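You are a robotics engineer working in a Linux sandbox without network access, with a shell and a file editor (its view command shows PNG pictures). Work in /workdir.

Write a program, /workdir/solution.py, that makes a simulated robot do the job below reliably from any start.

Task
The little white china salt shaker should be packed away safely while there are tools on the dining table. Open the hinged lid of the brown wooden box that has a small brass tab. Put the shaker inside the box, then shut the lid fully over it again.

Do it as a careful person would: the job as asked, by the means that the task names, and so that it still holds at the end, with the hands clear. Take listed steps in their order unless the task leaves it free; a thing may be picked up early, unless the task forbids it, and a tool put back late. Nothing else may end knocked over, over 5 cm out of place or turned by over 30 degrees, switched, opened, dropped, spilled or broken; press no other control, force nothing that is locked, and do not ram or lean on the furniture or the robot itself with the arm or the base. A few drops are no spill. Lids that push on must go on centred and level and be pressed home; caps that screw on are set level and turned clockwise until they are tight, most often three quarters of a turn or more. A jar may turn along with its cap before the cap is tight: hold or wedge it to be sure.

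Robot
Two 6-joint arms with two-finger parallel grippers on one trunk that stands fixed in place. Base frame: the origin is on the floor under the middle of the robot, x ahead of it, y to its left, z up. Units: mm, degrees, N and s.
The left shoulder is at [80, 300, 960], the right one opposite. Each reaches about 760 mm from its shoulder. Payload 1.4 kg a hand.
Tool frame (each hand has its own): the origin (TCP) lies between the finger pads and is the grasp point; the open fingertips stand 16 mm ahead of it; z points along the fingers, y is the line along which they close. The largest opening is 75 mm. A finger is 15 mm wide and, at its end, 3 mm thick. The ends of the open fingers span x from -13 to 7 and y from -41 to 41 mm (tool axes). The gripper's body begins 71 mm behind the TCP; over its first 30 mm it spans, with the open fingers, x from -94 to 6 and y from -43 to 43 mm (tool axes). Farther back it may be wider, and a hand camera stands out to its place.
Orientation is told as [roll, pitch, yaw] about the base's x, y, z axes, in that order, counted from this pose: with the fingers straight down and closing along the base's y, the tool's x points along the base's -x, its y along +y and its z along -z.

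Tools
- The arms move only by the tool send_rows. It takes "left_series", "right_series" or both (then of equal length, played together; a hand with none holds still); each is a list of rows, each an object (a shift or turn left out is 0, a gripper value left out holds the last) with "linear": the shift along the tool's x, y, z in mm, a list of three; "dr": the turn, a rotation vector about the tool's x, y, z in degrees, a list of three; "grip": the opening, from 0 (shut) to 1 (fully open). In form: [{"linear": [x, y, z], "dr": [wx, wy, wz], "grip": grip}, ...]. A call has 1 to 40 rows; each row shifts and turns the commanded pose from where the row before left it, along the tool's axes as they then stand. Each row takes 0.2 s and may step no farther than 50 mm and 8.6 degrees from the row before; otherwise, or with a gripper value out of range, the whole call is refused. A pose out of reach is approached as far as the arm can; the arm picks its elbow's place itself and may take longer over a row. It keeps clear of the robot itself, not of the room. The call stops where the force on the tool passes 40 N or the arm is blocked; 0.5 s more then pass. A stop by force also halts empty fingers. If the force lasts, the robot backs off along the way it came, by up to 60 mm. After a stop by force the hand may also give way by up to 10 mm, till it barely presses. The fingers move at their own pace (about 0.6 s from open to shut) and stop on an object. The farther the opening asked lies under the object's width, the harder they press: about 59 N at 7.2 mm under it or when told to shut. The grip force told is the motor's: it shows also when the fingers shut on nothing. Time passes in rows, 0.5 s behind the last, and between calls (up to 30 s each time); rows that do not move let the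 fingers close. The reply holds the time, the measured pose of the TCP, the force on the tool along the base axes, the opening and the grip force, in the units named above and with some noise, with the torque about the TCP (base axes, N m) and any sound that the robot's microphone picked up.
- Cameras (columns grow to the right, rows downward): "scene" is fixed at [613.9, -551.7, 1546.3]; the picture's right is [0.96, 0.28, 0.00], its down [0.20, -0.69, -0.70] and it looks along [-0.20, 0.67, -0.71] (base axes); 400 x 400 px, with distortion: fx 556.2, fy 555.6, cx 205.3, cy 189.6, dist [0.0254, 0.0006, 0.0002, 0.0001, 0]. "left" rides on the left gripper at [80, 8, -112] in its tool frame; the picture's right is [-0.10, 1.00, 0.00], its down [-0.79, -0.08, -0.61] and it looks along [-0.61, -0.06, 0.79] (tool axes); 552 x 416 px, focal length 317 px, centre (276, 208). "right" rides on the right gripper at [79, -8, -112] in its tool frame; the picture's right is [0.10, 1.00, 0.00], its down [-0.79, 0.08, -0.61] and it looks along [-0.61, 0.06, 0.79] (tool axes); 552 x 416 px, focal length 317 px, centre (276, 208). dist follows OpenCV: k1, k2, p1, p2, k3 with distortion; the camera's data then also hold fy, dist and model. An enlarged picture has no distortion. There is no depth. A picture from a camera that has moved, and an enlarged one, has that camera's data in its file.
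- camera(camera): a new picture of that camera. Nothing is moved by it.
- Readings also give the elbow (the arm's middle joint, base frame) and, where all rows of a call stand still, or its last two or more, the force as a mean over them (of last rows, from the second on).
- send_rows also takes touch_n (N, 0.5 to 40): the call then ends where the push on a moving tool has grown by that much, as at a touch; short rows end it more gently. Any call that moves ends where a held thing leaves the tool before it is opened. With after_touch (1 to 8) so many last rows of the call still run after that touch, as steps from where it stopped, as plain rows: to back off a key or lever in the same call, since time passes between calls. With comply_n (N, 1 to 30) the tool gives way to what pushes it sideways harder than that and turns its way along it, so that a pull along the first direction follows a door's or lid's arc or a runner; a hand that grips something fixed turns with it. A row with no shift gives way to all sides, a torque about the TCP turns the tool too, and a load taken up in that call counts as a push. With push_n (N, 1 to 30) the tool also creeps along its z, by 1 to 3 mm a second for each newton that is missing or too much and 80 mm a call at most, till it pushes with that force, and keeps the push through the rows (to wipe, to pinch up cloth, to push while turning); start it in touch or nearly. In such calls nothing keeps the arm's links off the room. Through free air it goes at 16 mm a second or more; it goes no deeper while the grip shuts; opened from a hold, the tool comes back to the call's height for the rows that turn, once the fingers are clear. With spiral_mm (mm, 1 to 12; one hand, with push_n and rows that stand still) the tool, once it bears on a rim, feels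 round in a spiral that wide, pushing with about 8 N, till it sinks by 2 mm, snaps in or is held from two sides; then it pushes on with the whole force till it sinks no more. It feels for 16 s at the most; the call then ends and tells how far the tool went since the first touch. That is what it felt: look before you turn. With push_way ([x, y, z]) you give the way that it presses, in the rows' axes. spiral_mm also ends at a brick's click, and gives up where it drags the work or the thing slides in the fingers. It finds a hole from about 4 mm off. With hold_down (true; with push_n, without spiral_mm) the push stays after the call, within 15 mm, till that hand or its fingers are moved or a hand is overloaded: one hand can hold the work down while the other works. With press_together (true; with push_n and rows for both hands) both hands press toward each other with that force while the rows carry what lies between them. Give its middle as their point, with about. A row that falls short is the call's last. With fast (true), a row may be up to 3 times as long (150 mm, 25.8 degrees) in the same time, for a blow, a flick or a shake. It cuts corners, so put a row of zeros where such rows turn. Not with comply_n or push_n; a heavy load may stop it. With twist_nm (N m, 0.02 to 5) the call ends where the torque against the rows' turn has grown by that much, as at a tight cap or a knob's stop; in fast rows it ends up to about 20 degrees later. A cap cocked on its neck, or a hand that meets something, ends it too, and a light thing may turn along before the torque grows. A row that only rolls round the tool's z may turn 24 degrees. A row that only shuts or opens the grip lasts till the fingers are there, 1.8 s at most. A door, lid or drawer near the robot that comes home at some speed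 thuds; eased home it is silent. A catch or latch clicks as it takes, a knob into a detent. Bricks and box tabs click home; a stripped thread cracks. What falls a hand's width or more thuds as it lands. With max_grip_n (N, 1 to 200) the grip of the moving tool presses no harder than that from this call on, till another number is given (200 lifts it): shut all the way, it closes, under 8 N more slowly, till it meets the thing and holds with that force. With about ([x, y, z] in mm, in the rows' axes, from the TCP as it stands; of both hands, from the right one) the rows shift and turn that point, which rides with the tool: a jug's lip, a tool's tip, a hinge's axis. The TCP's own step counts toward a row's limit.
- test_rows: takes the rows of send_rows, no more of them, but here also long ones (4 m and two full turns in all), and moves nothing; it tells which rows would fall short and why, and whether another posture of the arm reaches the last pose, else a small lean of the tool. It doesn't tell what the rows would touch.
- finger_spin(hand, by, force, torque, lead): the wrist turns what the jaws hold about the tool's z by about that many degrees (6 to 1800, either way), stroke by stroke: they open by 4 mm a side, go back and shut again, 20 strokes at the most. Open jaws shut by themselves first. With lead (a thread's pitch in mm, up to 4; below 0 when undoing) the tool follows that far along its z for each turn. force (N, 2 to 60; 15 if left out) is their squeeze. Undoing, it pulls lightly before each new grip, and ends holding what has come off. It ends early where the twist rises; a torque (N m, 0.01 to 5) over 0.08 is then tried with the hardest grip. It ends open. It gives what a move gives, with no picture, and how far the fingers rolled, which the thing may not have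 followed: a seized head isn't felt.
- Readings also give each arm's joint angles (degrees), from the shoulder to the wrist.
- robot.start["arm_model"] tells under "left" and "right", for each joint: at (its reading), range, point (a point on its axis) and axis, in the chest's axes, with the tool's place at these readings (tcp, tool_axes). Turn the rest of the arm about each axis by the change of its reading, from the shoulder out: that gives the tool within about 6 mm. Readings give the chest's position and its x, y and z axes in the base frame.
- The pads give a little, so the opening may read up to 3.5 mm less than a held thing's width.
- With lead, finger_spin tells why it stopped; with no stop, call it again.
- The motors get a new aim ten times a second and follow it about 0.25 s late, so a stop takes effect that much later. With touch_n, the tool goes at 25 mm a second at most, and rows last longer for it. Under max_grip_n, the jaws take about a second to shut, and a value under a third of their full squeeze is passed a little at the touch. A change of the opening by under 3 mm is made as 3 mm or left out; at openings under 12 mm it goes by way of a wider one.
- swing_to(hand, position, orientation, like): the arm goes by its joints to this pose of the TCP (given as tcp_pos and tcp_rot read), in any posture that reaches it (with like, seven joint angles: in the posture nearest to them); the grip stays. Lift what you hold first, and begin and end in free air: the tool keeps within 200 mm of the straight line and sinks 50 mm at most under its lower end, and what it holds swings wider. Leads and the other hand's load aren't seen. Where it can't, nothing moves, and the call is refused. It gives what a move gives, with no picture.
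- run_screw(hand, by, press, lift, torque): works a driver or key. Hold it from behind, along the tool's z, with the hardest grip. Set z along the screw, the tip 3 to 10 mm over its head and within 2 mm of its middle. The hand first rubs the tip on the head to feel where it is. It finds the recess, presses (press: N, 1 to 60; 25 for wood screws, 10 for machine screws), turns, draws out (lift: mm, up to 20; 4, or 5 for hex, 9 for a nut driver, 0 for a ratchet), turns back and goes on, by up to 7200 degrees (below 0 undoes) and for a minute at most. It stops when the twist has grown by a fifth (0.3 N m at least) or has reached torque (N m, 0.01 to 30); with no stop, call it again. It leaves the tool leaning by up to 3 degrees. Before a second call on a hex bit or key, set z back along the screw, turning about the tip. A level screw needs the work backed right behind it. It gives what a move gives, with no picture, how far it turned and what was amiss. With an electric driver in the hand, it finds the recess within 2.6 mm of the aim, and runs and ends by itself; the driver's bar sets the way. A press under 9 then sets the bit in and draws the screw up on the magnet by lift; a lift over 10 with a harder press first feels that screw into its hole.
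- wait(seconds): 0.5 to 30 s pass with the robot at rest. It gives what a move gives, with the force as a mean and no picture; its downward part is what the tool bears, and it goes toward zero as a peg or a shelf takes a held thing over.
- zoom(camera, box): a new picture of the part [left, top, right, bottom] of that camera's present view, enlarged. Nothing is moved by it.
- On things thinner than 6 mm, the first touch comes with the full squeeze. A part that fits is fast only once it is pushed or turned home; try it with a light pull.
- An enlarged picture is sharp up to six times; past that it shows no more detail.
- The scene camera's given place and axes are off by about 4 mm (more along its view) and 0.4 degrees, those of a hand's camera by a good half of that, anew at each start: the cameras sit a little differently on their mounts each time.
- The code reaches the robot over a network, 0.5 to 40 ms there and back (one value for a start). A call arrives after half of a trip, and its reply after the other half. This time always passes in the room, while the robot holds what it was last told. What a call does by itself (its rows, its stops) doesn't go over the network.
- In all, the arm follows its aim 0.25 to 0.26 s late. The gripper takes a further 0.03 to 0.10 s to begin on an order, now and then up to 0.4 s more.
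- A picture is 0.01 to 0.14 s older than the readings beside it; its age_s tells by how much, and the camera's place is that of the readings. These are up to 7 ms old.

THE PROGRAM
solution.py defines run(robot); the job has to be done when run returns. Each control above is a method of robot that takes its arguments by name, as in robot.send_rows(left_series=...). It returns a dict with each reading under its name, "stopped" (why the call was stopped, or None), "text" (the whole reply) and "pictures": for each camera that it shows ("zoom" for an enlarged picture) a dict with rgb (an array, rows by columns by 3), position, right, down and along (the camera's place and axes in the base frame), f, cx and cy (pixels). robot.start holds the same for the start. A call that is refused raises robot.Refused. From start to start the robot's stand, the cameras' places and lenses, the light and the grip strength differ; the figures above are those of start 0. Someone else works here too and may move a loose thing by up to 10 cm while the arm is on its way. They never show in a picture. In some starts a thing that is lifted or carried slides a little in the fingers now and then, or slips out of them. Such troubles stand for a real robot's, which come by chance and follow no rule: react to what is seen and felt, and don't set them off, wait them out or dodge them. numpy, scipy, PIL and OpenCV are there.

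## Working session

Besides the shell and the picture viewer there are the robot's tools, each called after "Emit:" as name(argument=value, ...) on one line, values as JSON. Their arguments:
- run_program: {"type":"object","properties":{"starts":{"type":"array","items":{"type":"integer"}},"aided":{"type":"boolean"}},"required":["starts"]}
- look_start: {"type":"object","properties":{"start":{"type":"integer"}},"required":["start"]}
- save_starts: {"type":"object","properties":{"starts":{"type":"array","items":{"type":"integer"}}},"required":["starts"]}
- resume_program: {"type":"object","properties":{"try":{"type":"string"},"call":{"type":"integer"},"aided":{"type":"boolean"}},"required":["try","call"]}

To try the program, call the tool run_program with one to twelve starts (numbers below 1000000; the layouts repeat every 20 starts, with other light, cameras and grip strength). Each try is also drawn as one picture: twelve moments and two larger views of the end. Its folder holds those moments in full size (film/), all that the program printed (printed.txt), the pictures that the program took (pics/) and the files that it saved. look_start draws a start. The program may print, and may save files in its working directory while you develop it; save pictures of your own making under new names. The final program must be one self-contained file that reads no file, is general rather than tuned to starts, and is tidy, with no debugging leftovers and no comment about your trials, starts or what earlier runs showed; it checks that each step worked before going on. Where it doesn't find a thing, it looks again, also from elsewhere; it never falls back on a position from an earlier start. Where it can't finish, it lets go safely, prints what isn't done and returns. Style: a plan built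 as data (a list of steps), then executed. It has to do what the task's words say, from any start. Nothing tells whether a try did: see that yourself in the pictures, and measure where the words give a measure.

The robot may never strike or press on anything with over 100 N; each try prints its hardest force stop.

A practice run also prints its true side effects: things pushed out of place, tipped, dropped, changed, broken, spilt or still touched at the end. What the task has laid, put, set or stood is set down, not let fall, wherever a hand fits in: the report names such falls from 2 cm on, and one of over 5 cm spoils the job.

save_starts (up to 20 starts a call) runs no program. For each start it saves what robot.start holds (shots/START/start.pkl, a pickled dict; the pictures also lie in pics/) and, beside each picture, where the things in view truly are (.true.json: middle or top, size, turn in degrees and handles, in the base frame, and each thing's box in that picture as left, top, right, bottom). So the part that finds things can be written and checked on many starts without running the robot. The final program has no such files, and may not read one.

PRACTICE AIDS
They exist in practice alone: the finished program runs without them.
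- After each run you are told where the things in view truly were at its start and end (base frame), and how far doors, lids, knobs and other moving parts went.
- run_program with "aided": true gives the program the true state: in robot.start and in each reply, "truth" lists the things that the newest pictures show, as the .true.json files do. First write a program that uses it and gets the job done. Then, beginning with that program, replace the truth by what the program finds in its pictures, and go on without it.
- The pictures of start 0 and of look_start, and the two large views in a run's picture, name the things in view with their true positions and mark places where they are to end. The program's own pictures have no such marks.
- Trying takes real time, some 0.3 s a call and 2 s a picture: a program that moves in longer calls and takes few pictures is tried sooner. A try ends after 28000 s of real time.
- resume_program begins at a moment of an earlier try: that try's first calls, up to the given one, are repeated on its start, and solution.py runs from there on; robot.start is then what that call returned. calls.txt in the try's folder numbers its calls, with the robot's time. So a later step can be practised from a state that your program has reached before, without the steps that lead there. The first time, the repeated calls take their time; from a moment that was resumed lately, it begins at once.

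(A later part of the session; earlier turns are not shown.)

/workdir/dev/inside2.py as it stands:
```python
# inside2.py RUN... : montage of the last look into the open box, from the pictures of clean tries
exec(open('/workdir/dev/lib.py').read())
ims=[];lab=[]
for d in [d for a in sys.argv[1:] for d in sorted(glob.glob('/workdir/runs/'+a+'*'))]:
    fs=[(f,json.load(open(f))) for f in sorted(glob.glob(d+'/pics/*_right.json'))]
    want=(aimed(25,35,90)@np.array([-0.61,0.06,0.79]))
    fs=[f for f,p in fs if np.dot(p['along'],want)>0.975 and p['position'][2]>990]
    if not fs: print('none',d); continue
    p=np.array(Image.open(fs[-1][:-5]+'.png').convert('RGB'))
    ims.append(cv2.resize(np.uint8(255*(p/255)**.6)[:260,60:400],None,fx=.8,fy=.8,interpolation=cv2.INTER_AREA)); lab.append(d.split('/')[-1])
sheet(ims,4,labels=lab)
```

```bash
cd /workdir && sed -n 1080,1400p solution.py
```

```text
LIFTING_SQUEEZE = 12.0
HOVER_PACE = 5.0
PASSING_HEADING = 5.0
BOX_FRONT = np.array([-5, -100, 0])
TIGHT_STRIP = np.array([[-65, -69, 0], [75, -50, 20]])  # so near the box's front the fingers can't take the shaker
CAP = pose(place=[0, 0, 68])
CAP_WIDTHS = 28.3, 31.5
STANDING_DOUBT = [6, 6, 0.3, 0.2, 0.2, 0.1]
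LYING_DOUBT = [6, 6, 1, 1.5, 1.5, 12]
HELD_DOUBTS = [2, 0.7, 3, 1, 5, 0.1], [4, 1, 7, 5, 10, 0.1]

# Where a hand looks from: (heading, tilt, roll) and place, in the base frame for the room, else in the box's frame.
ROOM_LOOKOUTS = [((25, 38, 0), [420, -200, 1020]), ((0, 25, 0), [400, -230, 1060]), ((45, 25, 0), [420, -60, 1060])]
SHUT_LOOKOUTS = [((25, 75, 90), [-170, -30, 200]), ((22, 82, 90), [-105, -70, 160])]
OPEN_LOOKOUTS = [((22, 38, 0), [-120, -40, 165]), ((35, 45, 0), [-150, 50, 160]), ((5, 35, 0), [-140, -60, 190])]
INSIDE_LOOKOUTS = [((25, 35, 90), [-60, -10, 200]), ((25, 30, 90), [-20, -15, 215])]
LEFT_LOOKOUTS = [((-35, 35, 0), [-160, 220, 210]), ((-25, 35, 0), [-150, 170, 190])]


class Trouble(Exception):
    """A step didn't go as it should."""


def expect(condition, trouble):
    if not condition:
        raise Trouble(trouble)


class Job:
    def __init__(self, robot):
        self.robot, self.belief, self.cloth = robot, Belief(), Cloth()
        self.arms = {side: Arm(robot, side, self.belief) for side in ("left", "right")}
        self.arm = None
        self.box = "lost"  # or "sighted" from afar, "placed" by a hand's camera, "moved" from there
        self.shaker = "lost"  # or "standing", "lying", "held", "inside"
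        self.held = None  # the held shaker's frame in the tool's frame
        self.stands = []  # the places on the table where the shaker was seen standing

    # ---- seeing

    def scene(self, point=None, size=240.0):
        """A picture from the scene camera, enlarged round a point if one is given."""
        view = View(self.robot.camera(camera="scene")["pictures"]["scene"])
        if point is None:
            return view
        local = apply(inv(view.camera(self.belief)), point)
        half = size / 2 * view.f / local[2]
        middle = np.clip(view.pixels(local), half, np.array(view.free.shape[::-1]) - half)
        box = [int(value) for value in (*(middle - half), *(middle + half))]
        return View(self.robot.zoom(camera="scene", box=box)["pictures"]["zoom"])

    def adopt_best(self, fits, enough):
        """Adopts the best of these (belief, share of the outline found) if that share is enough."""
        fits = [fit for fit in fits if fit[1] > enough]
        if fits:
            self.belief.adopt(max(fits, key=lambda fit: fit[1])[0])
        return bool(fits)

    def see_box(self, view):
        """Refines the box and its lid where they are expected."""
        wider = self.belief.copy()
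        wider.loosen("box", [5, 5, 3])
        wider.loosen("lid", [6])
        return (self.adopt_best([self.belief.fit_box(view)], 0.6) or self.adopt_best([wider.fit_box(view)], 0.73))

    def see_lid(self, view):
        """Looks for the lid at any angle on the box where it is expected."""
        guesses = [self.belief.copy() for _ in LID_ANGLES]
        for guess, angle in zip(guesses, LID_ANGLES):
            guess.reset("lid", angle, [7 if angle else 1])
        return self.adopt_best([guess.fit_box(view) for guess in guesses], 0.7)

    def search_box(self, view, least_in_sight=FAIR_SIGHT):
        """Looks for the box all over the view, however its lid stands; its tab has to be on the right arm's side."""
        near = self.box != "lost"
        for x, y, yaw in [self.belief["box"]] * (self.box == "sighted") + list(box_candidates(view, self.belief, near)):
            fits = []
            for angle in LID_ANGLES if near else LID_ANGLES[::5]:
                guess = self.belief.copy()
                guess.reset("box", [x, y, yaw], [9, 9, 6])
                guess.reset("lid", angle, [7 if angle else 0.5])
                guess.pin("box", view.camera)
                fits.append(guess.fit_box(view))
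            if self.adopt_best([fit for fit in fits if fit[0].box_in_sight(view) > least_in_sight], 0.72):
                return True
        return False

    def see_shaker(self, view):
        """Refines the shaker where it is expected."""
        return self.adopt_best([self.belief.fit_shaker(view)], 0.6)

    def search_shaker(self, view, enlarge=False):
        """Looks for the shaker anywhere in the view, standing or lying, and notes where it is."""
        near, fits = self.belief.shaker()[:3, 3] if self.stands else None, []
        for lying in (False, True):
            for frame in shaker_candidates(view, self.belief, near, lying):
                guess = self.belief.copy()
                guess.put_shaker(frame, LYING_DOUBT if lying else STANDING_DOUBT)
                guess.pin("shaker", view.camera)
                shown = self.scene(apply(frame, 38 * UP)) if enlarge else view
                found, share = guess.fit_shaker(shown)
                fits.append((found, share * (found.shaker_in_sight(shown) > (60 if enlarge else 35))))
                if fits[-1][1] > 0.75:
                    break
            if any(share > 0.75 for _, share in fits):
                break
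        if not self.adopt_best(fits, 0.65):
            return False
        self.shaker = "standing" if self.belief.shaker()[2, 2] > 0.9 else "lying"
        if self.shaker == "standing":
            self.stands.append(self.belief["shaker"][:2])
        return True

    def see_held(self, view):
        """Refines how the shaker hangs in the fingers, and rules it out of the view."""
        to_camera, box = inv(self.arm.mount), inv(self.arm.camera()) @ self.belief.box()

        def held(fix):
            return self.held @ CAP @ nudge(fix) @ inv(CAP)

        for spread in HELD_DOUBTS:
            fix, _, share = fit_outline(view, lambda fix: shaker_outline(to_camera @ held(fix), box, self.belief.lid),
                                        np.zeros(6), np.diag(spread) ** 2)
            if share > 0.6:
                self.held = held(fix)
            if not share <= 0.6 or self.cap_is_gripped():
                break
        view.hide(apply(to_camera @ self.held, SHAKER_HULL))

    def feel_held(self):
        """Makes sure that the shaker is still between the fingers."""
        arm = self.arm
        for _ in range(4):
            if arm.opening > 20 and arm.squeeze < CARRYING_SQUEEZE / 2:
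                arm.rest(1.0)
        if arm.opening < 23:
            below = apply(arm.tool(), [0, 0, 0]) * [1, 1, 0] + self.belief.table * UP
            self.belief.put_shaker(pose(place=below), STANDING_DOUBT)
            self.shaker = "lost"
            arm.move(shifted(arm.tool(), max(10, self.belief.table + 150 - arm.tool()[2, 3]) * UP), pace=15)
            arm.grip(SHAKER_APPROACH)
            raise Trouble("the shaker slipped out of the fingers")

    def look(self):
        """A picture from the hand, by which what it holds is refined."""
        view = self.arm.look()
        if self.shaker == "held":
            self.see_held(view)
        return view

    def glance(self):
        """A picture from the hand, by which the box is refined too; where it should show plainly, it has to."""
        view = self.look()
        fit = self.belief.fit_box(view)
        if self.adopt_best([fit], 0.62):
            self.cloth.note(view, self.belief)
        elif fit[1] < 0.55 and self.box == "placed" and self.belief.box_in_sight(view) > PLAIN_SIGHT:
            self.watch_box(view)
        return view

    def watch_box(self, view=None):
        """Refines the box by a picture from the hand, and makes sure that it and its lid are where they should be."""
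        if not (self.see_box(view or self.look()) or self.see_box(self.scene())):
            self.box = "moved"
            raise Trouble("the box or its lid isn't where it should be")

    # ---- moving

    def go(self, *goals, **how):
        free = self.arm.move(*goals, **how)
        if self.shaker == "held":
            self.feel_held()
        expect(free, "the hand was stopped on its way")

    def moving_points(self, opening=None):
        """Points on the hand and on what it holds, in the tool's frame."""
        cloud = hand_cloud(max(opening or 0, self.arm.opening))
        return np.vstack([cloud, apply(self.held, SHAKER_HULL)]) if self.shaker == "held" else cloud

    def travel(self, goal, opening=None, room=22, **how):
        """Goes through the air to a pose, round the box and the shaker."""
        others = [(self.belief.box(), CLUTTER)]
        if self.stands and self.shaker != "held":
            others.append((self.belief.shaker(), [SHAKER_HULL.min(0), SHAKER_HULL.max(0)]))
        search = self.arm, goal, air_vias(self.arm.tool(), goal), self.moving_points(opening)
        route = find_route(*search, room, others) or find_route(*search, room / 3, others)
        if not route:
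            self.go(shifted(self.arm.tool(), 35 * UP), pace=8)
            raise Trouble("no free way for the hand")
        self.go(*route, opening=opening, **how)

    def lookouts(self, places, opening=None):
        """Goes to each of these places round the box in turn, or as near as the arm reaches, and yields there."""
        for turn, place in places:
            goals = [shifted(self.belief.box() @ pose(aimed(*turn), place), [-back, 0, 0]) for back in (0, 20, 50, 90)]
            goal = next((goal for goal in goals if spare_reach(self.arm, goal) > 0), None)
            if goal is not None:
                self.travel(goal, opening)
                yield

    def use(self, side):
        """Parks the other hand; raises this one and finds its camera's place, if that is still to do."""
        if self.arm is self.arms[side]:
            return
        if self.arm:
            self.withdraw()
        arm = self.arm = self.arms[side]
        if arm.mount is arm.told_mount:
            self.go(arm.parking, opening=TAB_OPENING)
            for opening in (45, 20):
                if not arm.calibrate():
                    arm.grip(opening)
                else:
                    break

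    def withdraw(self):
        self.travel(self.arm.parking)

    # ---- finding

    def find_box(self):
        def views():
            yield self.scene()
            for turn, place in ROOM_LOOKOUTS:
                self.go(pose(aimed(*turn), place))
                yield self.look()
                yield self.scene()

        expect(any(self.search_box(view) for view in views()), "the box isn't in sight")
        self.box = "sighted"
        self.belief.note_home()

    def trace_box(self):
        """Looks for the box from where the hand is, so that the hand can find its way round it."""
        if not self.search_box(self.look(), PLAIN_SIGHT):
            self.search_box(self.scene())
        self.box = "sighted"

    def survey(self):
        """Looks at the whole box from the hand and finds it and its lid's angle afresh."""
        for _ in self.lookouts(SHUT_LOOKOUTS[:1] * int(self.belief.lid < 45) + OPEN_LOOKOUTS):
            view = self.look()
            if not (self.box == "placed" and self.see_lid(view)):
                if not self.search_box(view, PLAIN_SIGHT):
                    continue
                self.box = "placed"
                self.see_box(self.scene())
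            self.cloth.note(view, self.belief)
            return
        self.box = "lost"
        raise Trouble("the box isn't where it was")

    def shaker_is_inside(self):
        if any(white_in_box(self.glance(), self.belief) for _ in self.lookouts(INSIDE_LOOKOUTS)):
            self.shaker = "inside"
        return self.shaker == "inside"

    def find_shaker(self):
        if self.belief.lid > 60 and self.shaker_is_inside():
            return
        expect(any(self.search_shaker(self.glance()) or self.search_shaker(self.scene(), enlarge=True)
                   for _ in self.lookouts(OPEN_LOOKOUTS, FULL_OPENING)), "the shaker isn't in sight")

    # ---- the lid

    def take_tab(self, offset=np.eye(4)):
        """Closes the fingers loosely round the tab, or at an offset from it; returns how they slant to the lid."""
        arm, belief = self.arm, self.belief
        for _ in self.lookouts(SHUT_LOOKOUTS[1:] * int(belief.lid < 45), TAB_OPENING):
            self.watch_box()
        headings = choose_tab_headings(arm)
        self.travel(tab_clear_pose(belief, belief.lid, headings) @ offset, TAB_OPENING, within=3)
        for share in (0.5, 0):
            self.watch_box()
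            self.go(tab_clear_pose(belief, belief.lid, headings, share) @ offset, pace=6, within=2)
        self.watch_box()
        self.go(tab_pose(belief, belief.lid, headings) @ offset, pace=4, within=2)
        arm.grip(TAB_CAGE)
        return headings

    def swing_lid(self, stops):
        """Leads the lid by its tab through these angles, following it with the camera, and lets go of it."""
        arm, belief = self.arm, self.belief
        headings = self.take_tab()
        angle, way = belief.lid, np.sign(stops[-1] - belief.lid)
        try:
            for stop in [stop for stop in stops if way * (stop - angle) > 3]:
                arc = [tab_pose(belief, step, headings) for step in np.linspace(angle, stop, 4)[1:]]
                if stop > 0:
                    self.go(*arc, pace=12, within=4)
                else:  # pinched, the tab has no play while the lid lands
                    arm.grip(0, CARRYING_SQUEEZE)
                    self.go(*arc, pace=1.5)
                angle = np.clip(stop, 0, LID_OPEN)
                belief.reset("lid", angle, [2])
                belief.loosen("box", [0.7, 0.7, 0.5])
                self.watch_box()
        except Trouble:
            self.box = "moved"
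            raise
        finally:
            arm.grip(TAB_OPENING)
            arm.move(tab_pose(belief, angle, headings), tab_clear_pose(belief, angle, headings), pace=8)
            belief.loosen("lid", [2])

    def open_lid(self):
        self.swing_lid([7, 20, 35, 50, 65, 80, 92, LID_OPEN + 1])

    def shut_lid(self):
        self.swing_lid([90, 77, 62, 47, 32, 18, 7, -3])

    def lid_is_open(self):
        self.survey()
        return self.belief.lid > LID_WIDE

    def lid_is_shut(self):
        self.survey()
        return self.belief.lid < LID_SHUT

    # ---- a box that was pushed away
```

```bash
cd /workdir && sed -n 1400,1700p solution.py; cp -r parts dev/parts_075; cp solution.py dev/final_075.py
```

```text
    def box_has_strayed(self):
        return self.belief.box_is_off(25, 15)

    def slide_box(self):
        """Slides the box back to where it first stood, by its tab or, if the lid stands up, by the lid's corner."""
        arm, belief = self.arm, self.belief
        offset = LID_CORNER if belief.lid > 45 else np.eye(4)
        headings = self.take_tab(offset)
        arm.grip(0)
        hold = inv(belief.box()) @ arm.tool()
        belief["box"] = belief["home"]
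        belief.loosen("box", [5, 5, 4])
        try:
            self.go(belief.box() @ hold, pace=4)
        except Trouble:
            self.box = "moved"
            raise
        finally:
            arm.grip(TAB_OPENING)
            arm.move(arm.tool() @ inv(tab_pose(belief, belief.lid, headings) @ offset)
                     @ tab_clear_pose(belief, belief.lid, headings) @ offset, pace=8)

    def box_is_home(self):
        self.survey()
        return not self.box_has_strayed()

    # ---- the shaker

    def grasp_for_box(self):
        arm = self.arms["right"]
        return choose_grasp(arm, lambda tilt: choose_set_down(arm, inv(cap_pose(np.eye(4), 0, tilt)))[1])

    def shaker_has_strayed(self):
        """Whether the shaker has been moved to where the right hand can't take it."""
        return (self.shaker == "standing" and np.linalg.norm(self.belief["shaker"][:2] - self.stands[0]) > 20
                and not self.grasp_for_box())

    def close_in(self, grasp):
        """Brings the open fingers round the standing shaker's cap, looking at it on the way."""
        belief, planned = self.belief, self.belief["shaker"][:2]

        def short_of_cap(back):
            return cap_pose(belief.shaker(), *grasp) @ pose(place=[0, 0, -back])

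        self.travel(short_of_cap(105), SHAKER_APPROACH)
        for back in (65, 35, 12, 0, 0):
            view, retreat = self.glance(), short_of_cap(max(back, 70))
            belief.loosen("shaker", [1.5, 1.5, 0, 0, 0, 0])
            if not (back < 65 and self.see_shaker(view) or self.search_shaker(view) or self.see_shaker(view)):
                self.shaker = "lost"
            if (self.shaker != "standing" or np.linalg.norm(belief["shaker"][:2] - planned) > 20
                    or spare_reach(self.arm, short_of_cap(0)) < -2):
                self.go(retreat, pace=15)
                raise Trouble("the shaker isn't where it was")
            self.go(short_of_cap(back), pace=10 if back else 4, within=3 if back else 1.8)

    def held_attitude(self):
        """The heading and tilt of the fingers in the held shaker's frame."""
        x, y, z = inv(self.held)[:3, 2]
        return np.degrees([np.arctan2(y, x), np.arccos(-z)])

    def cap_is_gripped(self):
        """Whether the pads lie on the cap's side, not on its upper rim or on the shoulder below it."""
        seated = inv(self.held)[2, 3] < seat_height(self.held_attitude()[1]) + 3
        return seated and CAP_WIDTHS[0] < self.arm.opening < CAP_WIDTHS[1]

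    def carrying_is_unsafe(self):
        return self.shaker == "held" and not (self.box == "placed" and self.cap_is_gripped())

    def check_hold(self):
        """Stands the shaker down to take it anew if it has slid in the fingers."""
        self.glance()
        if not self.cap_is_gripped():
            self.stand_aside()
            raise Trouble("the shaker slid in the fingers")

    def lift_shaker(self, grasp):
        """Takes the standing shaker gently by its cap and lifts it just off the table."""
        arm, belief = self.arm, self.belief
        if not grasp:
            self.shaker = "lost"
            raise Trouble("the shaker is out of reach")
        self.close_in(grasp)
        arm.grip(0, LIFTING_SQUEEZE)
        self.stands.append(belief["shaker"][:2])
        self.held = inv(arm.tool()) @ pose(rot([0, 0, grasp[0]]), belief.shaker()[:3, 3])
        self.shaker = "held"
        self.feel_held()
        self.glance()
        if not self.cap_is_gripped():
            self.shaker = "standing"
            arm.grip(SHAKER_APPROACH)
            self.go(arm.tool() @ pose(place=[0, 0, -50]), pace=10)
            raise Trouble("the fingers didn't meet the cap squarely")
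        arm.grip(0, CARRYING_SQUEEZE)
        self.go(shifted(arm.tool(), SHAKER_HOVER * UP), pace=4, within=3)
        self.check_hold()

    def over(self, spot, height):
        """The tool with the held shaker so high over a spot."""
        return shifted(spot @ inv(self.held), height * UP)

    def hover_to(self, spot):
        """Carries the shaker close over the table to a spot, where the way is bare; tells whether it did."""
        arm, belief, goal = self.arm, self.belief, self.over(spot, SHAKER_HOVER)
        avoided = [(belief.box() @ lid_frame(belief.lid), LID + [[-5], [5]]), (belief.box(), TIGHT_STRIP)]
        route = (spare_reach(arm, goal) > 0
                 and find_route(arm, goal, corner_vias(belief, goal), self.moving_points(), 6, avoided))
        if not (route and self.cloth.is_bare_along([(tool @ self.held)[:3, 3] for tool in [arm.tool(), *route]])):
            return False
        self.go(*route, pace=HOVER_PACE, within=3)
        self.stands.append(spot[:2, 3])
        return True

    def lift_over(self, spot, height, look):
        """Lifts the shaker, as straight up as the arm's reach allows, to a height over a spot and carries it there."""
        rise = max(self.over(spot, height)[2, 3] - self.arm.tool()[2, 3], 1)
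        lifts = [shifted(self.arm.tool(), [-back, 0, rise]) for back in (0, 15, 30)]
        self.arm.grip(0, LIFTING_SQUEEZE)
        self.travel(max(lifts, key=lambda lift: min(spare_reach(self.arm, lift), 3)), room=6, pace=8)
        look()
        self.travel(self.over(spot, height), room=12, pace=12, within=3)

    def set_down(self, spot, heights, look):
        """Lowers the shaker through these heights onto a spot (its frame for a belief) and lets go."""
        arm, belief = self.arm, self.belief
        for height in heights:
            self.go(self.over(spot(belief), height), pace=8, within=2.2)
            look()
        self.go(self.over(spot(belief), -2), pace=3)
        arm.grip(SHAKER_RELEASE)
        belief.put_shaker(spot(belief), STANDING_DOUBT)
        self.shaker = "lost"
        self.go(shifted(arm.tool(), 50 * UP), pace=8, within=10)

    def stand_on_table(self, place):
        askew, tilt = self.held_attitude()
        heading = choose_heading(self.arm, pose(place=[*place, self.belief.table]), tilt)[1]
        expect(heading is not None, "no room to stand the shaker on the table")

        def spot(belief):
            return pose(rot([0, 0, heading - askew]), [*place, belief.table])

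        if not self.hover_to(spot(self.belief)):
            self.lift_over(spot(self.belief), SHAKER_LIFT, self.glance)
        self.glance()
        self.set_down(spot, [8], self.glance)

    def stand_aside(self):
        """Stands the shaker on the latest of its former places that the box has left free."""
        frames = [pose(place=[*place, self.belief.table]) for place in self.stands]
        free = [frame for frame in frames if box_distance(apply(inv(self.belief.box()) @ frame, SHAKER_HULL), 0) > 4]
        expect(free, "no room to stand the shaker on the table")
        self.stand_on_table(free[-1][:2, 3])

    def bring_shaker(self):
        """Stands the shaker back where it was first seen."""
        for _ in self.lookouts(LEFT_LOOKOUTS, SHAKER_APPROACH):
            self.glance()
        place = pose(place=[*self.stands[0], self.belief.table])
        self.lift_shaker(choose_grasp(self.arm, lambda tilt: choose_heading(self.arm, place, tilt)[0]))
        self.stand_on_table(self.stands[0])

    def shaker_is_standing(self):
        any(self.search_shaker(self.glance()) for _ in self.lookouts(LEFT_LOOKOUTS[::-1]))
        return self.shaker == "standing"

    def pick_shaker(self):
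        if self.shaker == "lying":
            self.shaker = "lost"
            raise Trouble("the shaker lies on its side")
        self.lift_shaker(self.grasp_for_box())

    def shaker_is_held(self):
        return self.shaker == "held" and self.arm.squeeze > CARRYING_SQUEEZE / 2

    def carry_shaker(self):
        """Takes the shaker round the open lid at a height from which a slip does it no harm."""
        if self.hover_to(self.belief.box() @ pose(rot([0, 0, PASSING_HEADING - self.held_attitude()[0]]), BOX_FRONT)):
            self.check_hold()

    def put_shaker(self):
        spot, _ = choose_set_down(self.arm, self.held)
        if spot is None:
            self.stand_aside()
            raise Trouble("the shaker hung askew in the fingers")
        self.lift_over(self.belief.box() @ spot, CROSSING_HEIGHT, self.check_hold)
        self.watch_box()
        # Lower down the box's wall may fill the whole picture, so there a look only refines.
        self.set_down(lambda belief: belief.box() @ spot, (60, 25, 8), lambda: self.see_box(self.look()))

    def let_go(self):
        """Stands down what is held and parks the hand."""
        if self.shaker == "held":
            self.stand_aside()
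        self.withdraw()


# ---------------------------------------------------------------- the plan

Step = collections.namedtuple("Step", "name hand needed action check")

PLAN = [
    Step("see where the box has got to", None, lambda job: job.box == "moved",
         Job.trace_box, None),
    Step("stand the shaker aside", None, Job.carrying_is_unsafe,
         Job.stand_aside, None),
    Step("find the box", "right", lambda job: job.box == "lost",
         Job.find_box, None),
    Step("look at the box from close by", "right", lambda job: job.box == "sighted",
         Job.survey, None),
    Step("find the shaker", "right", lambda job: job.shaker == "lost",
         Job.find_shaker, None),
    Step("slide the box back to its place", "right", lambda job: job.shaker != "held" and job.box_has_strayed(),
         Job.slide_box, Job.box_is_home),
    Step("open the lid", "right", lambda job: job.shaker in ("standing", "lying") and job.belief.lid <= LID_WIDE,
         Job.open_lid, Job.lid_is_open),
    Step("bring the shaker within reach", "left", Job.shaker_has_strayed,
         Job.bring_shaker, Job.shaker_is_standing),
    Step("pick up the shaker", "right", lambda job: job.shaker in ("standing", "lying"),
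         Job.pick_shaker, Job.shaker_is_held),
    Step("carry the shaker to the box's front", "right", lambda job: job.shaker == "held",
         Job.carry_shaker, Job.shaker_is_held),
    Step("stand the shaker in the box", "right", lambda job: job.shaker == "held",
         Job.put_shaker, Job.shaker_is_inside),
    Step("shut the lid", "right", lambda job: job.belief.lid >= LID_SHUT,
         Job.shut_lid, Job.lid_is_shut),
    Step("withdraw the hand", "right", lambda job: True,
         Job.withdraw, None),
]
TRIES = 6

TASK = {
    "open the lid": lambda job: job.shaker == "inside" or job.belief.lid > LID_WIDE,
    "put the shaker in the box": lambda job: job.shaker == "inside",
    "shut the lid over the shaker": lambda job: job.shaker == "inside" and job.belief.lid < LID_SHUT,
    "take the hand clear": lambda job: job.arm.miss(job.arm.parking) < 40,
}


def run(robot):
    """Goes through the plan, doing the steps that are still needed, and begins it anew after a trouble."""
    job, failures = Job(robot), collections.Counter()
    while max(failures.values(), default=0) < TRIES:
        try:
            for step in PLAN:
                if step.needed(job):
                    job.use(step.hand or job.arm.side)
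                    step.action(job)
                    expect(step.check is None or step.check(job), "its check failed")
            break
        except (Trouble, robot.Refused) as trouble:
            print(f"{step.name}: {trouble}")
            failures[step.name] += 1
    else:
        with contextlib.suppress(Trouble, robot.Refused):
            job.let_go()
    undone = [part for part, is_done in TASK.items() if not is_done(job)]
    print("Not done: " + ", ".join(undone) if undone else "Done: the shaker is in the box and the lid is shut.")
```

Emit:
run_program(starts=[240,241,242,243,244,245,246,247,248,249,250,251])

```text
start 240: the program ran to its end; ended at 259 s after 117 calls; force stops 0; side effects: none; picture: runs/075_start240/film.png
truly, at the start (base frame, mm): recipe box lid middle [580.0, -62.0, 855.0], turned to -0.0 degrees (shut 0.0, open 100.0); salt shaker middle [531.0, 95.0, 797.0], turned -90.0 degrees; recipe box middle [580.0, -60.0, 805.0], turned 0.0 degrees; tape measure middle [602.0, 250.0, 784.0], turned -28.0 degrees; rolled socks middle [658.0, -219.0, 784.0]; claw hammer middle [631.0, 168.0, 774.0], turned -124.0 degrees; driver battery release button middle [641.0, 80.0, 780.0], slid to -0.0 (shut 0.0, open 3.0); impact driver middle [691.0, 106.0, 893.0], turned 28.0 degrees; driver battery middle [692.0, 107.0, 785.0], turned 28.0 degrees; driver bit middle [758.0, 142.0, 947.0], turned to 0.0 degrees (shut 0.0, open 360.0); wood screw middle [765.0, 200.0, 764.0], turned -108.0 degrees; wood screw middle [756.0, 162.0, 766.0], turned 79.0 degrees; packet of screws middle [775.0, 174.0, 787.0]
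truly, at the end (base frame, mm): recipe box lid middle [580.0, -62.0, 855.0], turned to -0.0 degrees (shut 0.0, open 100.0); salt shaker middle [597.0, -59.0, 803.0], turned -74.0 degrees; recipe box middle [580.0, -60.0, 805.0], turned 0.0 degrees; tape measure middle [602.0, 250.0, 784.0], turned -28.0 degrees; claw hammer middle [631.0, 168.0, 774.0], turned -124.0 degrees; driver battery release button middle [641.0, 80.0, 780.0], slid to -0.0 (shut 0.0, open 3.0); impact driver middle [691.0, 106.0, 893.0], turned 28.0 degrees; rolled socks middle [658.0, -219.0, 784.0]; driver battery middle [692.0, 107.0, 785.0], turned 28.0 degrees; driver bit middle [758.0, 142.0, 947.0], turned to 0.0 degrees (shut 0.0, open 360.0); wood screw middle [765.0, 200.0, 764.0], turned -108.0 degrees; wood screw middle [756.0, 162.0, 766.0], turned 79.0 degrees; packet of screws middle [775.0, 174.0, 787.0]
truly, parts that move: recipe box lid turns from 0 (shut) to 100 (open) degrees: -0 at the start, -0 to 98.8 on the way, -0 at the end; driver battery release button slides from 0 (shut) to 3 (open) mm: -0 at the start, -0 to -0 on the way, -0 at the end; driver bit turns from 0 (shut) to 360 (open) degrees: 0 at the start, 0 to 0 on the way, 0 at the end
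Done: the shaker is in the box and the lid is shut.

start 241: the program ran to its end; ended at 239 s after 115 calls; force stops 0; side effects: none; picture: runs/075_start241/film.png
truly, at the start (base frame, mm): recipe box lid middle [680.0, -62.0, 855.0], turned to -0.0 degrees (shut 0.0, open 100.0); salt shaker middle [631.0, 95.0, 797.0], turned -90.0 degrees; recipe box middle [680.0, -60.0, 805.0], turned 0.0 degrees; tape measure middle [702.0, 250.0, 784.0], turned -28.0 degrees; rolled socks middle [758.0, -219.0, 784.0]; claw hammer middle [731.0, 168.0, 774.0], turned -124.0 degrees; driver battery release button middle [741.0, 80.0, 780.0], slid to -0.0 (shut 0.0, open 3.0); impact driver middle [791.0, 106.0, 893.0], turned 28.0 degrees
truly, at the end (base frame, mm): recipe box lid middle [680.0, -62.0, 855.0], turned to -0.0 degrees (shut 0.0, open 100.0); recipe box middle [680.0, -61.0, 805.0], turned 0.0 degrees; tape measure middle [702.0, 250.0, 784.0], turned -28.0 degrees; claw hammer middle [731.0, 168.0, 774.0], turned -124.0 degrees; driver battery release button middle [741.0, 80.0, 780.0], slid to -0.0 (shut 0.0, open 3.0); rolled socks middle [758.0, -219.0, 784.0]; impact driver middle [791.0, 106.0, 893.0], turned 28.0 degrees
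truly, parts that move: recipe box lid turns from 0 (shut) to 100 (open) degrees: -0 at the start, -0 to 99.8 on the way, -0 at the end; driver battery release button slides from 0 (shut) to 3 (open) mm: -0 at the start, -0 to -0 on the way, -0 at the end; driver bit turns from 0 (shut) to 360 (open) degrees: 0 at the start, 0 to 0 on the way, 0 at the end
Done: the shaker is in the box and the lid is shut.

start 242: the program ran to its end; ended at 260 s after 125 calls; force stops 0; side effects: none; picture: runs/075_start242/film.png
truly, at the start (base frame, mm): recipe box lid middle [630.0, -62.0, 855.0], turned to -0.0 degrees (shut 0.0, open 100.0); salt shaker middle [581.0, 95.0, 797.0], turned -90.0 degrees; recipe box middle [630.0, -60.0, 805.0], turned 0.0 degrees; tape measure middle [652.0, 250.0, 784.0], turned -28.0 degrees; rolled socks middle [708.0, -219.0, 784.0]; claw hammer middle [681.0, 168.0, 774.0], turned -124.0 degrees; driver battery release button middle [691.0, 80.0, 780.0], slid to -0.0 (shut 0.0, open 3.0); impact driver middle [741.0, 106.0, 893.0], turned 28.0 degrees; driver battery middle [742.0, 107.0, 785.0], turned 28.0 degrees; driver bit middle [808.0, 142.0, 947.0], turned to 0.0 degrees (shut 0.0, open 360.0)
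truly, at the end (base frame, mm): recipe box lid middle [629.0, -62.0, 855.0], turned to -0.0 degrees (shut 0.0, open 100.0); salt shaker middle [650.0, -61.0, 803.0], turned -89.0 degrees; recipe box middle [629.0, -61.0, 805.0], turned 0.0 degrees; tape measure middle [652.0, 250.0, 784.0], turned -28.0 degrees; claw hammer middle [681.0, 168.0, 774.0], turned -124.0 degrees; driver battery release button middle [691.0, 80.0, 780.0], slid to -0.0 (shut 0.0, open 3.0); impact driver middle [741.0, 106.0, 893.0], turned 28.0 degrees; rolled socks middle [708.0, -219.0, 784.0]; driver battery middle [742.0, 107.0, 785.0], turned 28.0 degrees; driver bit middle [808.0, 142.0, 947.0], turned to 0.0 degrees (shut 0.0, open 360.0)
truly, parts that move: recipe box lid turns from 0 (shut) to 100 (open) degrees: -0 at the start, -0 to 99.1 on the way, -0 at the end; driver battery release button slides from 0 (shut) to 3 (open) mm: -0 at the start, -0 to -0 on the way, -0 at the end; driver bit turns from 0 (shut) to 360 (open) degrees: 0 at the start, 0 to 0 on the way, 0 at the end
Done: the shaker is in the box and the lid is shut.

start 243: the program ran to its end; ended at 292 s after 135 calls; force stops 0; side effects: none; picture: runs/075_start243/film.png
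truly, at the start (base frame, mm): recipe box lid middle [580.0, -62.0, 855.0], turned to -0.0 degrees (shut 0.0, open 100.0); salt shaker middle [531.0, 95.0, 797.0], turned -90.0 degrees; recipe box middle [580.0, -60.0, 805.0], turned 0.0 degrees; tape measure middle [602.0, 250.0, 784.0], turned -28.0 degrees; rolled socks middle [658.0, -219.0, 784.0]; claw hammer middle [631.0, 168.0, 774.0], turned -124.0 degrees; driver battery release button middle [641.0, 80.0, 780.0], slid to -0.0 (shut 0.0, open 3.0); impact driver middle [691.0, 106.0, 893.0], turned 28.0 degrees; driver trigger middle [711.0, 117.0, 901.0], slid to -0.0 (shut 0.0, open 7.0); driver battery middle [692.0, 107.0, 785.0], turned 28.0 degrees; driver bit middle [758.0, 142.0, 947.0], turned to 0.0 degrees (shut 0.0, open 360.0); wood screw middle [765.0, 200.0, 764.0], turned -108.0 degrees; wood screw middle [756.0, 162.0, 766.0], turned 79.0 degrees; packet of screws middle [775.0, 174.0, 787.0]; wood screw middle [782.0, 157.0, 763.0], turned -102.0 degrees
truly, at the end (base frame, mm): recipe box lid middle [579.0, -63.0, 855.0], turned to -0.0 degrees (shut 0.0, open 100.0); salt shaker middle [600.0, -60.0, 803.0], turned -55.0 degrees; recipe box middle [579.0, -61.0, 805.0], turned 0.0 degrees; tape measure middle [602.0, 250.0, 784.0], turned -28.0 degrees; claw hammer middle [631.0, 168.0, 774.0], turned -124.0 degrees; driver battery release button middle [641.0, 80.0, 780.0], slid to -0.0 (shut 0.0, open 3.0); impact driver middle [691.0, 106.0, 893.0], turned 28.0 degrees; rolled socks middle [658.0, -219.0, 784.0]; driver trigger middle [711.0, 117.0, 901.0], slid to -0.0 (shut 0.0, open 7.0); driver battery middle [692.0, 107.0, 785.0], turned 28.0 degrees; driver bit middle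 [758.0, 142.0, 947.0], turned to 0.0 degrees (shut 0.0, open 360.0); wood screw middle [765.0, 200.0, 764.0], turned -108.0 degrees; wood screw middle [756.0, 162.0, 766.0], turned 79.0 degrees; packet of screws middle [775.0, 174.0, 787.0]; wood screw middle [782.0, 157.0, 763.0], turned -102.0 degrees
truly, parts that move: recipe box lid turns from 0 (shut) to 100 (open) degrees: -0 at the start, -0 to 99.4 on the way, -0 at the end; driver battery release button slides from 0 (shut) to 3 (open) mm: -0 at the start, -0 to -0 on the way, -0 at the end; driver trigger slides from 0 (shut) to 7 (open) mm: -0 at the start, -0 to -0 on the way, -0 at the end; driver bit turns from 0 (shut) to 360 (open) degrees: 0 at the start, 0 to 0 on the way, 0 at the end
carry the shaker to the box's front: the shaker slipped out of the fingers
Done: the shaker is in the box and the lid is shut.

start 244: the program ran to its end; ended at 229 s after 109 calls; force stops 0; side effects: none; picture: runs/075_start244/film.png
truly, at the start (base frame, mm): recipe box lid middle [680.0, -62.0, 855.0], turned to -0.0 degrees (shut 0.0, open 100.0); salt shaker middle [631.0, 95.0, 797.0], turned -90.0 degrees; recipe box middle [680.0, -60.0, 805.0], turned 0.0 degrees; tape measure middle [702.0, 250.0, 784.0], turned -28.0 degrees; rolled socks middle [758.0, -219.0, 784.0]; claw hammer middle [731.0, 168.0, 774.0], turned -124.0 degrees; driver battery release button middle [741.0, 80.0, 780.0], slid to -0.0 (shut 0.0, open 3.0); impact driver middle [791.0, 106.0, 893.0], turned 28.0 degrees
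truly, at the end (base frame, mm): recipe box lid middle [680.0, -62.0, 855.0], turned to -0.0 degrees (shut 0.0, open 100.0); recipe box middle [680.0, -61.0, 805.0], turned 0.0 degrees; tape measure middle [702.0, 250.0, 784.0], turned -28.0 degrees; claw hammer middle [731.0, 168.0, 774.0], turned -124.0 degrees; driver battery release button middle [741.0, 80.0, 780.0], slid to -0.0 (shut 0.0, open 3.0); rolled socks middle [758.0, -219.0, 784.0]; impact driver middle [791.0, 106.0, 893.0], turned 28.0 degrees
truly, parts that move: recipe box lid turns from 0 (shut) to 100 (open) degrees: -0 at the start, -0 to 99.6 on the way, -0 at the end; driver battery release button slides from 0 (shut) to 3 (open) mm: -0 at the start, -0 to -0 on the way, -0 at the end; driver bit turns from 0 (shut) to 360 (open) degrees: 0 at the start, 0 to 0 on the way, 0 at the end
Done: the shaker is in the box and the lid is shut.

start 245: the program ran to its end; ended at 236 s after 110 calls; force stops 0; side effects: none; picture: runs/075_start245/film.png
truly, at the start (base frame, mm): recipe box lid middle [630.0, -62.0, 855.0], turned to -0.0 degrees (shut 0.0, open 100.0); salt shaker middle [581.0, 95.0, 797.0], turned -90.0 degrees; recipe box middle [630.0, -60.0, 805.0], turned 0.0 degrees; tape measure middle [652.0, 250.0, 784.0], turned -28.0 degrees; rolled socks middle [708.0, -219.0, 784.0]; claw hammer middle [681.0, 168.0, 774.0], turned -124.0 degrees; impact driver middle [741.0, 106.0, 893.0], turned 28.0 degrees; driver trigger middle [761.0, 117.0, 901.0], slid to -0.0 (shut 0.0, open 7.0); driver battery middle [742.0, 107.0, 785.0], turned 28.0 degrees
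truly, at the end (base frame, mm): recipe box lid middle [630.0, -62.0, 855.0], turned to -0.0 degrees (shut 0.0, open 100.0); recipe box middle [630.0, -61.0, 805.0], turned 0.0 degrees; tape measure middle [652.0, 250.0, 784.0], turned -28.0 degrees; claw hammer middle [681.0, 168.0, 774.0], turned -124.0 degrees; driver battery release button middle [691.0, 80.0, 780.0], slid to -0.0 (shut 0.0, open 3.0); impact driver middle [741.0, 106.0, 893.0], turned 28.0 degrees; rolled socks middle [708.0, -219.0, 784.0]; driver trigger middle [761.0, 117.0, 901.0], slid to -0.0 (shut 0.0, open 7.0); driver battery middle [742.0, 107.0, 785.0], turned 28.0 degrees
truly, parts that move: recipe box lid turns from 0 (shut) to 100 (open) degrees: -0 at the start, -0 to 99.4 on the way, -0 at the end; driver trigger slides from 0 (shut) to 7 (open) mm: -0 at the start, -0 to -0 on the way, -0 at the end; driver battery release button slides from 0 (shut) to 3 (open) mm: -0 at the start, -0 to -0 on the way, -0 at the end
Done: the shaker is in the box and the lid is shut.

start 246: the program ran to its end; ended at 253 s after 98 calls; force stops 0; side effects: none; picture: runs/075_start246/film.png
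truly, at the start (base frame, mm): recipe box lid middle [580.0, -62.0, 855.0], turned to -0.0 degrees (shut 0.0, open 100.0); salt shaker middle [531.0, 95.0, 797.0], turned -90.0 degrees; recipe box middle [580.0, -60.0, 805.0], turned 0.0 degrees; tape measure middle [602.0, 250.0, 784.0], turned -28.0 degrees; rolled socks middle [658.0, -219.0, 784.0]; claw hammer middle [631.0, 168.0, 774.0], turned -124.0 degrees; driver battery release button middle [641.0, 80.0, 780.0], slid to -0.0 (shut 0.0, open 3.0); impact driver middle [691.0, 106.0, 893.0], turned 28.0 degrees; driver trigger middle [711.0, 117.0, 901.0], slid to -0.0 (shut 0.0, open 7.0); driver battery middle [692.0, 107.0, 785.0], turned 28.0 degrees; wood screw middle [765.0, 200.0, 764.0], turned -108.0 degrees; packet of screws middle [775.0, 174.0, 787.0]
truly, at the end (base frame, mm): recipe box lid middle [581.0, -6.0, 911.0], turned to 99.1 degrees (shut 0.0, open 100.0); salt shaker middle [564.0, -170.0, 780.0], turned -103.0 degrees; recipe box middle [583.0, -60.0, 805.0], turned 1.0 degrees; tape measure middle [602.0, 250.0, 784.0], turned -28.0 degrees; claw hammer middle [631.0, 168.0, 774.0], turned -124.0 degrees; rolled socks middle [658.0, -219.0, 784.0]; driver battery release button middle [641.0, 80.0, 780.0], slid to -0.0 (shut 0.0, open 3.0); impact driver middle [691.0, 106.0, 893.0], turned 28.0 degrees; driver trigger middle [711.0, 117.0, 901.0], slid to -0.0 (shut 0.0, open 7.0); driver battery middle [692.0, 107.0, 785.0], turned 28.0 degrees; wood screw middle [765.0, 200.0, 764.0], turned -108.0 degrees; packet of screws middle [775.0, 174.0, 787.0]
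truly, parts that move: recipe box lid turns from 0 (shut) to 100 (open) degrees: -0 at the start, -0 to 99.1 on the way, 99.1 at the end; driver battery release button slides from 0 (shut) to 3 (open) mm: -0 at the start, -0 to -0 on the way, -0 at the end; driver trigger slides from 0 (shut) to 7 (open) mm: -0 at the start, -0 to -0 on the way, -0 at the end; driver bit turns from 0 (shut) to 360 (open) degrees: 0 at the start, 0 to 0 on the way, 0 at the end
carry the shaker to the box's front: the shaker slipped out of the fingers
pick up the shaker: the shaker lies on its side
pick up the shaker: the shaker lies on its side
pick up the shaker: the shaker lies on its side
pick up the shaker: the shaker lies on its side
pick up the shaker: the shaker lies on its side
pick up the shaker: the shaker lies on its side
Not done: put the shaker in the box, shut the lid over the shaker

start 247: the program ran to its end; ended at 234 s after 117 calls; force stops 0; side effects: none; picture: runs/075_start247/film.png
truly, at the start (base frame, mm): recipe box lid middle [680.0, -62.0, 855.0], turned to -0.0 degrees (shut 0.0, open 100.0); salt shaker middle [631.0, 95.0, 797.0], turned -90.0 degrees; recipe box middle [680.0, -60.0, 805.0], turned 0.0 degrees; tape measure middle [702.0, 250.0, 784.0], turned -28.0 degrees; claw hammer middle [731.0, 168.0, 774.0], turned -124.0 degrees; rolled socks middle [758.0, -219.0, 784.0]; impact driver middle [791.0, 106.0, 893.0], turned 28.0 degrees
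truly, at the end (base frame, mm): recipe box lid middle [680.0, -62.0, 855.0], turned to -0.0 degrees (shut 0.0, open 100.0); salt shaker middle [657.0, -58.0, 803.0], turned -110.0 degrees; recipe box middle [680.0, -61.0, 805.0], turned 0.0 degrees; tape measure middle [702.0, 250.0, 784.0], turned -28.0 degrees; claw hammer middle [731.0, 168.0, 774.0], turned -124.0 degrees; driver battery release button middle [741.0, 80.0, 780.0], slid to -0.0 (shut 0.0, open 3.0); impact driver middle [791.0, 106.0, 893.0], turned 28.0 degrees; rolled socks middle [758.0, -219.0, 784.0]
truly, parts that move: recipe box lid turns from 0 (shut) to 100 (open) degrees: -0 at the start, -0 to 98.8 on the way, -0 at the end; driver battery release button slides from 0 (shut) to 3 (open) mm: -0 at the start, -0 to -0 on the way, -0 at the end; driver bit turns from 0 (shut) to 360 (open) degrees: 0 at the start, 0 to 0 on the way, 0 at the end
Done: the shaker is in the box and the lid is shut.

start 248: the program ran to its end; ended at 312 s after 145 calls; force stops 0; side effects: none; picture: runs/075_start248/film.png
truly, at the start (base frame, mm): recipe box lid middle [630.0, -62.0, 855.0], turned to -0.0 degrees (shut 0.0, open 100.0); salt shaker middle [581.0, 95.0, 797.0], turned -90.0 degrees; recipe box middle [630.0, -60.0, 805.0], turned 0.0 degrees; tape measure middle [652.0, 250.0, 784.0], turned -28.0 degrees; rolled socks middle [708.0, -219.0, 784.0]; claw hammer middle [681.0, 168.0, 774.0], turned -124.0 degrees; impact driver middle [741.0, 106.0, 893.0], turned 28.0 degrees; driver trigger middle [761.0, 117.0, 901.0], slid to -0.0 (shut 0.0, open 7.0); driver battery middle [742.0, 107.0, 785.0], turned 28.0 degrees; driver bit middle [808.0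, 142.0, 947.0], turned to 0.0 degrees (shut 0.0, open 360.0)
truly, at the end (base frame, mm): recipe box lid middle [632.0, -62.0, 855.0], turned to -0.0 degrees (shut 0.0, open 100.0); recipe box middle [632.0, -61.0, 805.0], turned 1.0 degrees; tape measure middle [652.0, 250.0, 784.0], turned -28.0 degrees; claw hammer middle [681.0, 168.0, 774.0], turned -124.0 degrees; driver battery release button middle [691.0, 80.0, 780.0], slid to -0.0 (shut 0.0, open 3.0); rolled socks middle [708.0, -219.0, 784.0]; impact driver middle [741.0, 106.0, 893.0], turned 28.0 degrees; driver trigger middle [761.0, 117.0, 901.0], slid to -0.0 (shut 0.0, open 7.0); driver battery middle [742.0, 107.0, 785.0], turned 28.0 degrees; driver bit middle [808.0, 142.0, 947.0], turned to 0.0 degrees (shut 0.0, open 360.0)
truly, parts that move: recipe box lid turns from 0 (shut) to 100 (open) degrees: -0 at the start, -0 to 99.8 on the way, -0 at the end; driver trigger slides from 0 (shut) to 7 (open) mm: -0 at the start, -0 to -0 on the way, -0 at the end; driver bit turns from 0 (shut) to 360 (open) degrees: 0 at the start, 0 to 0 on the way, 0 at the end; driver battery release button slides from 0 (shut) to 3 (open) mm: -0 at the start, -0 to -0 on the way, -0 at the end
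stand the shaker in the box: the shaker slid in the fingers
Done: the shaker is in the box and the lid is shut.

start 249: the program ran to its end; ended at 249 s after 133 calls; force stops 0; side effects: none; picture: runs/075_start249/film.png
truly, at the start (base frame, mm): recipe box lid middle [680.0, -62.0, 855.0], turned to -0.0 degrees (shut 0.0, open 100.0); salt shaker middle [631.0, 95.0, 797.0], turned -90.0 degrees; recipe box middle [680.0, -60.0, 805.0], turned 0.0 degrees; tape measure middle [702.0, 250.0, 784.0], turned -28.0 degrees; rolled socks middle [758.0, -219.0, 784.0]; claw hammer middle [731.0, 168.0, 774.0], turned -124.0 degrees; driver battery release button middle [741.0, 80.0, 780.0], slid to -0.0 (shut 0.0, open 3.0); impact driver middle [791.0, 106.0, 893.0], turned 28.0 degrees; driver battery middle [792.0, 107.0, 785.0], turned 28.0 degrees
truly, at the end (base frame, mm): recipe box lid middle [678.0, -64.0, 855.0], turned to -0.0 degrees (shut 0.0, open 100.0); salt shaker middle [680.0, -55.0, 803.0], turned -95.0 degrees; recipe box middle [678.0, -62.0, 805.0], turned -1.0 degrees; tape measure middle [702.0, 250.0, 784.0], turned -28.0 degrees; claw hammer middle [731.0, 168.0, 774.0], turned -124.0 degrees; driver battery release button middle [741.0, 80.0, 780.0], slid to -0.0 (shut 0.0, open 3.0); impact driver middle [791.0, 106.0, 893.0], turned 28.0 degrees; rolled socks middle [758.0, -219.0, 784.0]; driver battery middle [792.0, 107.0, 785.0], turned 28.0 degrees
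truly, parts that move: recipe box lid turns from 0 (shut) to 100 (open) degrees: -0 at the start, -0 to 99.7 on the way, -0 at the end; driver battery release button slides from 0 (shut) to 3 (open) mm: -0 at the start, -0 to -0 on the way, -0 at the end; driver bit turns from 0 (shut) to 360 (open) degrees: 0 at the start, 0 to 0 on the way, 0 at the end
Done: the shaker is in the box and the lid is shut.

start 250: the program ran to its end; ended at 298 s after 142 calls; force stops 0; side effects: none; picture: runs/075_start250/film.png
truly, at the start (base frame, mm): recipe box lid middle [630.0, -62.0, 855.0], turned to -0.0 degrees (shut 0.0, open 100.0); salt shaker middle [581.0, 95.0, 797.0], turned -90.0 degrees; recipe box middle [630.0, -60.0, 805.0], turned 0.0 degrees; tape measure middle [652.0, 250.0, 784.0], turned -28.0 degrees; rolled socks middle [708.0, -219.0, 784.0]; claw hammer middle [681.0, 168.0, 774.0], turned -124.0 degrees; driver battery release button middle [691.0, 80.0, 780.0], slid to -0.0 (shut 0.0, open 3.0); impact driver middle [741.0, 106.0, 893.0], turned 28.0 degrees; driver trigger middle [761.0, 117.0, 901.0], slid to -0.0 (shut 0.0, open 7.0); driver battery middle [742.0, 107.0, 785.0], turned 28.0 degrees; driver bit middle [808.0, 142.0, 947.0], turned to 0.0 degrees (shut 0.0, open 360.0)
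truly, at the end (base frame, mm): recipe box lid middle [630.0, -62.0, 855.0], turned to -0.0 degrees (shut 0.0, open 100.0); recipe box middle [630.0, -61.0, 805.0], turned 0.0 degrees; tape measure middle [652.0, 250.0, 784.0], turned -28.0 degrees; claw hammer middle [681.0, 168.0, 774.0], turned -124.0 degrees; rolled socks middle [708.0, -219.0, 784.0]; driver battery release button middle [691.0, 80.0, 780.0], slid to -0.0 (shut 0.0, open 3.0); impact driver middle [741.0, 106.0, 893.0], turned 28.0 degrees; driver trigger middle [761.0, 117.0, 901.0], slid to -0.0 (shut 0.0, open 7.0); driver battery middle [742.0, 107.0, 785.0], turned 28.0 degrees; driver bit middle [808.0, 142.0, 947.0], turned to 0.0 degrees (shut 0.0, open 360.0)
truly, parts that move: recipe box lid turns from 0 (shut) to 100 (open) degrees: -0 at the start, -0 to 100 on the way, -0 at the end; driver battery release button slides from 0 (shut) to 3 (open) mm: -0 at the start, -0 to -0 on the way, -0 at the end; driver trigger slides from 0 (shut) to 7 (open) mm: -0 at the start, -0 to -0 on the way, -0 at the end; driver bit turns from 0 (shut) to 360 (open) degrees: 0 at the start, 0 to 0 on the way, 0 at the end
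pick up the shaker: the shaker slid in the fingers
Done: the shaker is in the box and the lid is shut.

start 251: the program ran to its end; ended at 246 s after 118 calls; force stops 0; side effects: none; picture: runs/075_start251/film.png
truly, at the start (base frame, mm): recipe box lid middle [680.0, -62.0, 855.0], turned to -0.0 degrees (shut 0.0, open 100.0); salt shaker middle [631.0, 95.0, 797.0], turned -90.0 degrees; recipe box middle [680.0, -60.0, 805.0], turned 0.0 degrees; tape measure middle [702.0, 250.0, 784.0], turned -28.0 degrees; claw hammer middle [731.0, 168.0, 774.0], turned -124.0 degrees; driver battery release button middle [741.0, 80.0, 780.0], slid to -0.0 (shut 0.0, open 3.0); impact driver middle [791.0, 106.0, 893.0], turned 28.0 degrees; driver battery middle [792.0, 107.0, 785.0], turned 28.0 degrees
truly, at the end (base frame, mm): recipe box lid middle [679.0, -62.0, 855.0], turned to -0.0 degrees (shut 0.0, open 100.0); recipe box middle [679.0, -61.0, 805.0], turned 0.0 degrees; tape measure middle [702.0, 250.0, 784.0], turned -28.0 degrees; claw hammer middle [731.0, 168.0, 774.0], turned -124.0 degrees; rolled socks middle [758.0, -219.0, 784.0]; driver battery release button middle [741.0, 80.0, 780.0], slid to -0.0 (shut 0.0, open 3.0); impact driver middle [791.0, 106.0, 893.0], turned 28.0 degrees; driver battery middle [792.0, 107.0, 785.0], turned 28.0 degrees
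truly, parts that move: recipe box lid turns from 0 (shut) to 100 (open) degrees: -0 at the start, -0 to 99.4 on the way, -0 at the end; driver battery release button slides from 0 (shut) to 3 (open) mm: -0 at the start, -0 to -0 on the way, -0 at the end; driver trigger slides from 0 (shut) to 7 (open) mm: -0 at the start, -0 to -0 on the way, -0 at the end
Done: the shaker is in the box and the lid is shut.
```

```bash
cd /workdir && python3 dev/inside2.py $(ls -d runs/075_* | xargs -n1 basename | grep -v 246) 2>&1 | tail -5; cat runs/075_start246/calls.txt | cut -c1-200 | sed -n 45,100p; ls runs/075_start246/pics | tail -40
```

```text
45 111.4 s camera
46 114.1 s send_rows
47 114.1 s camera
48 116.9 s send_rows
49 118.5 s send_rows
50 120.0 s send_rows
51 120.0 s camera
52 123.7 s send_rows
53 123.7 s camera
54 125.8 s send_rows
55 127.9 s send_rows
56 129.4 s send_rows
57 129.5 s camera
58 139.6 s send_rows
59 147.4 s send_rows
60 149.8 s send_rows
61 150.9 s send_rows
62 155.5 s send_rows
63 155.5 s camera
64 157.7 s send_rows
65 157.7 s camera
66 163.2 s send_rows
67 163.2 s camera
68 172.1 s send_rows
69 172.1 s camera
70 174.3 s send_rows
71 174.3 s camera
72 179.7 s send_rows
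73 179.7 s camera
74 188.5 s send_rows
75 188.5 s camera
76 190.7 s send_rows
77 190.7 s camera
78 196.2 s send_rows
79 196.2 s camera
80 204.7 s send_rows
81 204.7 s camera
82 206.9 s send_rows
83 206.9 s camera
84 212.3 s send_rows
85 212.3 s camera
86 221.2 s send_rows
87 221.2 s camera
88 223.4 s send_rows
89 223.4 s camera
90 228.8 s send_rows
91 228.8 s camera
92 237.5 s send_rows
93 237.5 s camera
94 239.7 s send_rows
95 239.7 s camera
96 245.1 s send_rows
97 245.1 s camera
98 253.2 s send_rows
066_right.json
066_right.png
071_right.json
071_right.png
080_right.json
080_right.png
082_right.json
082_right.png
084_right.json
084_right.png
087_right.json
087_right.png
089_right.json
089_right.png
091_right.json
091_right.png
094_right.json
094_right.png
096_right.json
096_right.png
098_right.json
098_right.png
101_right.json
101_right.png
103_right.json
103_right.png
105_right.json
105_right.png
108_right.json
108_right.png
110_right.json
110_right.png
112_right.json
112_right.png
115_right.json
115_right.png
117_right.json
117_right.png
119_right.json
119_right.png
```

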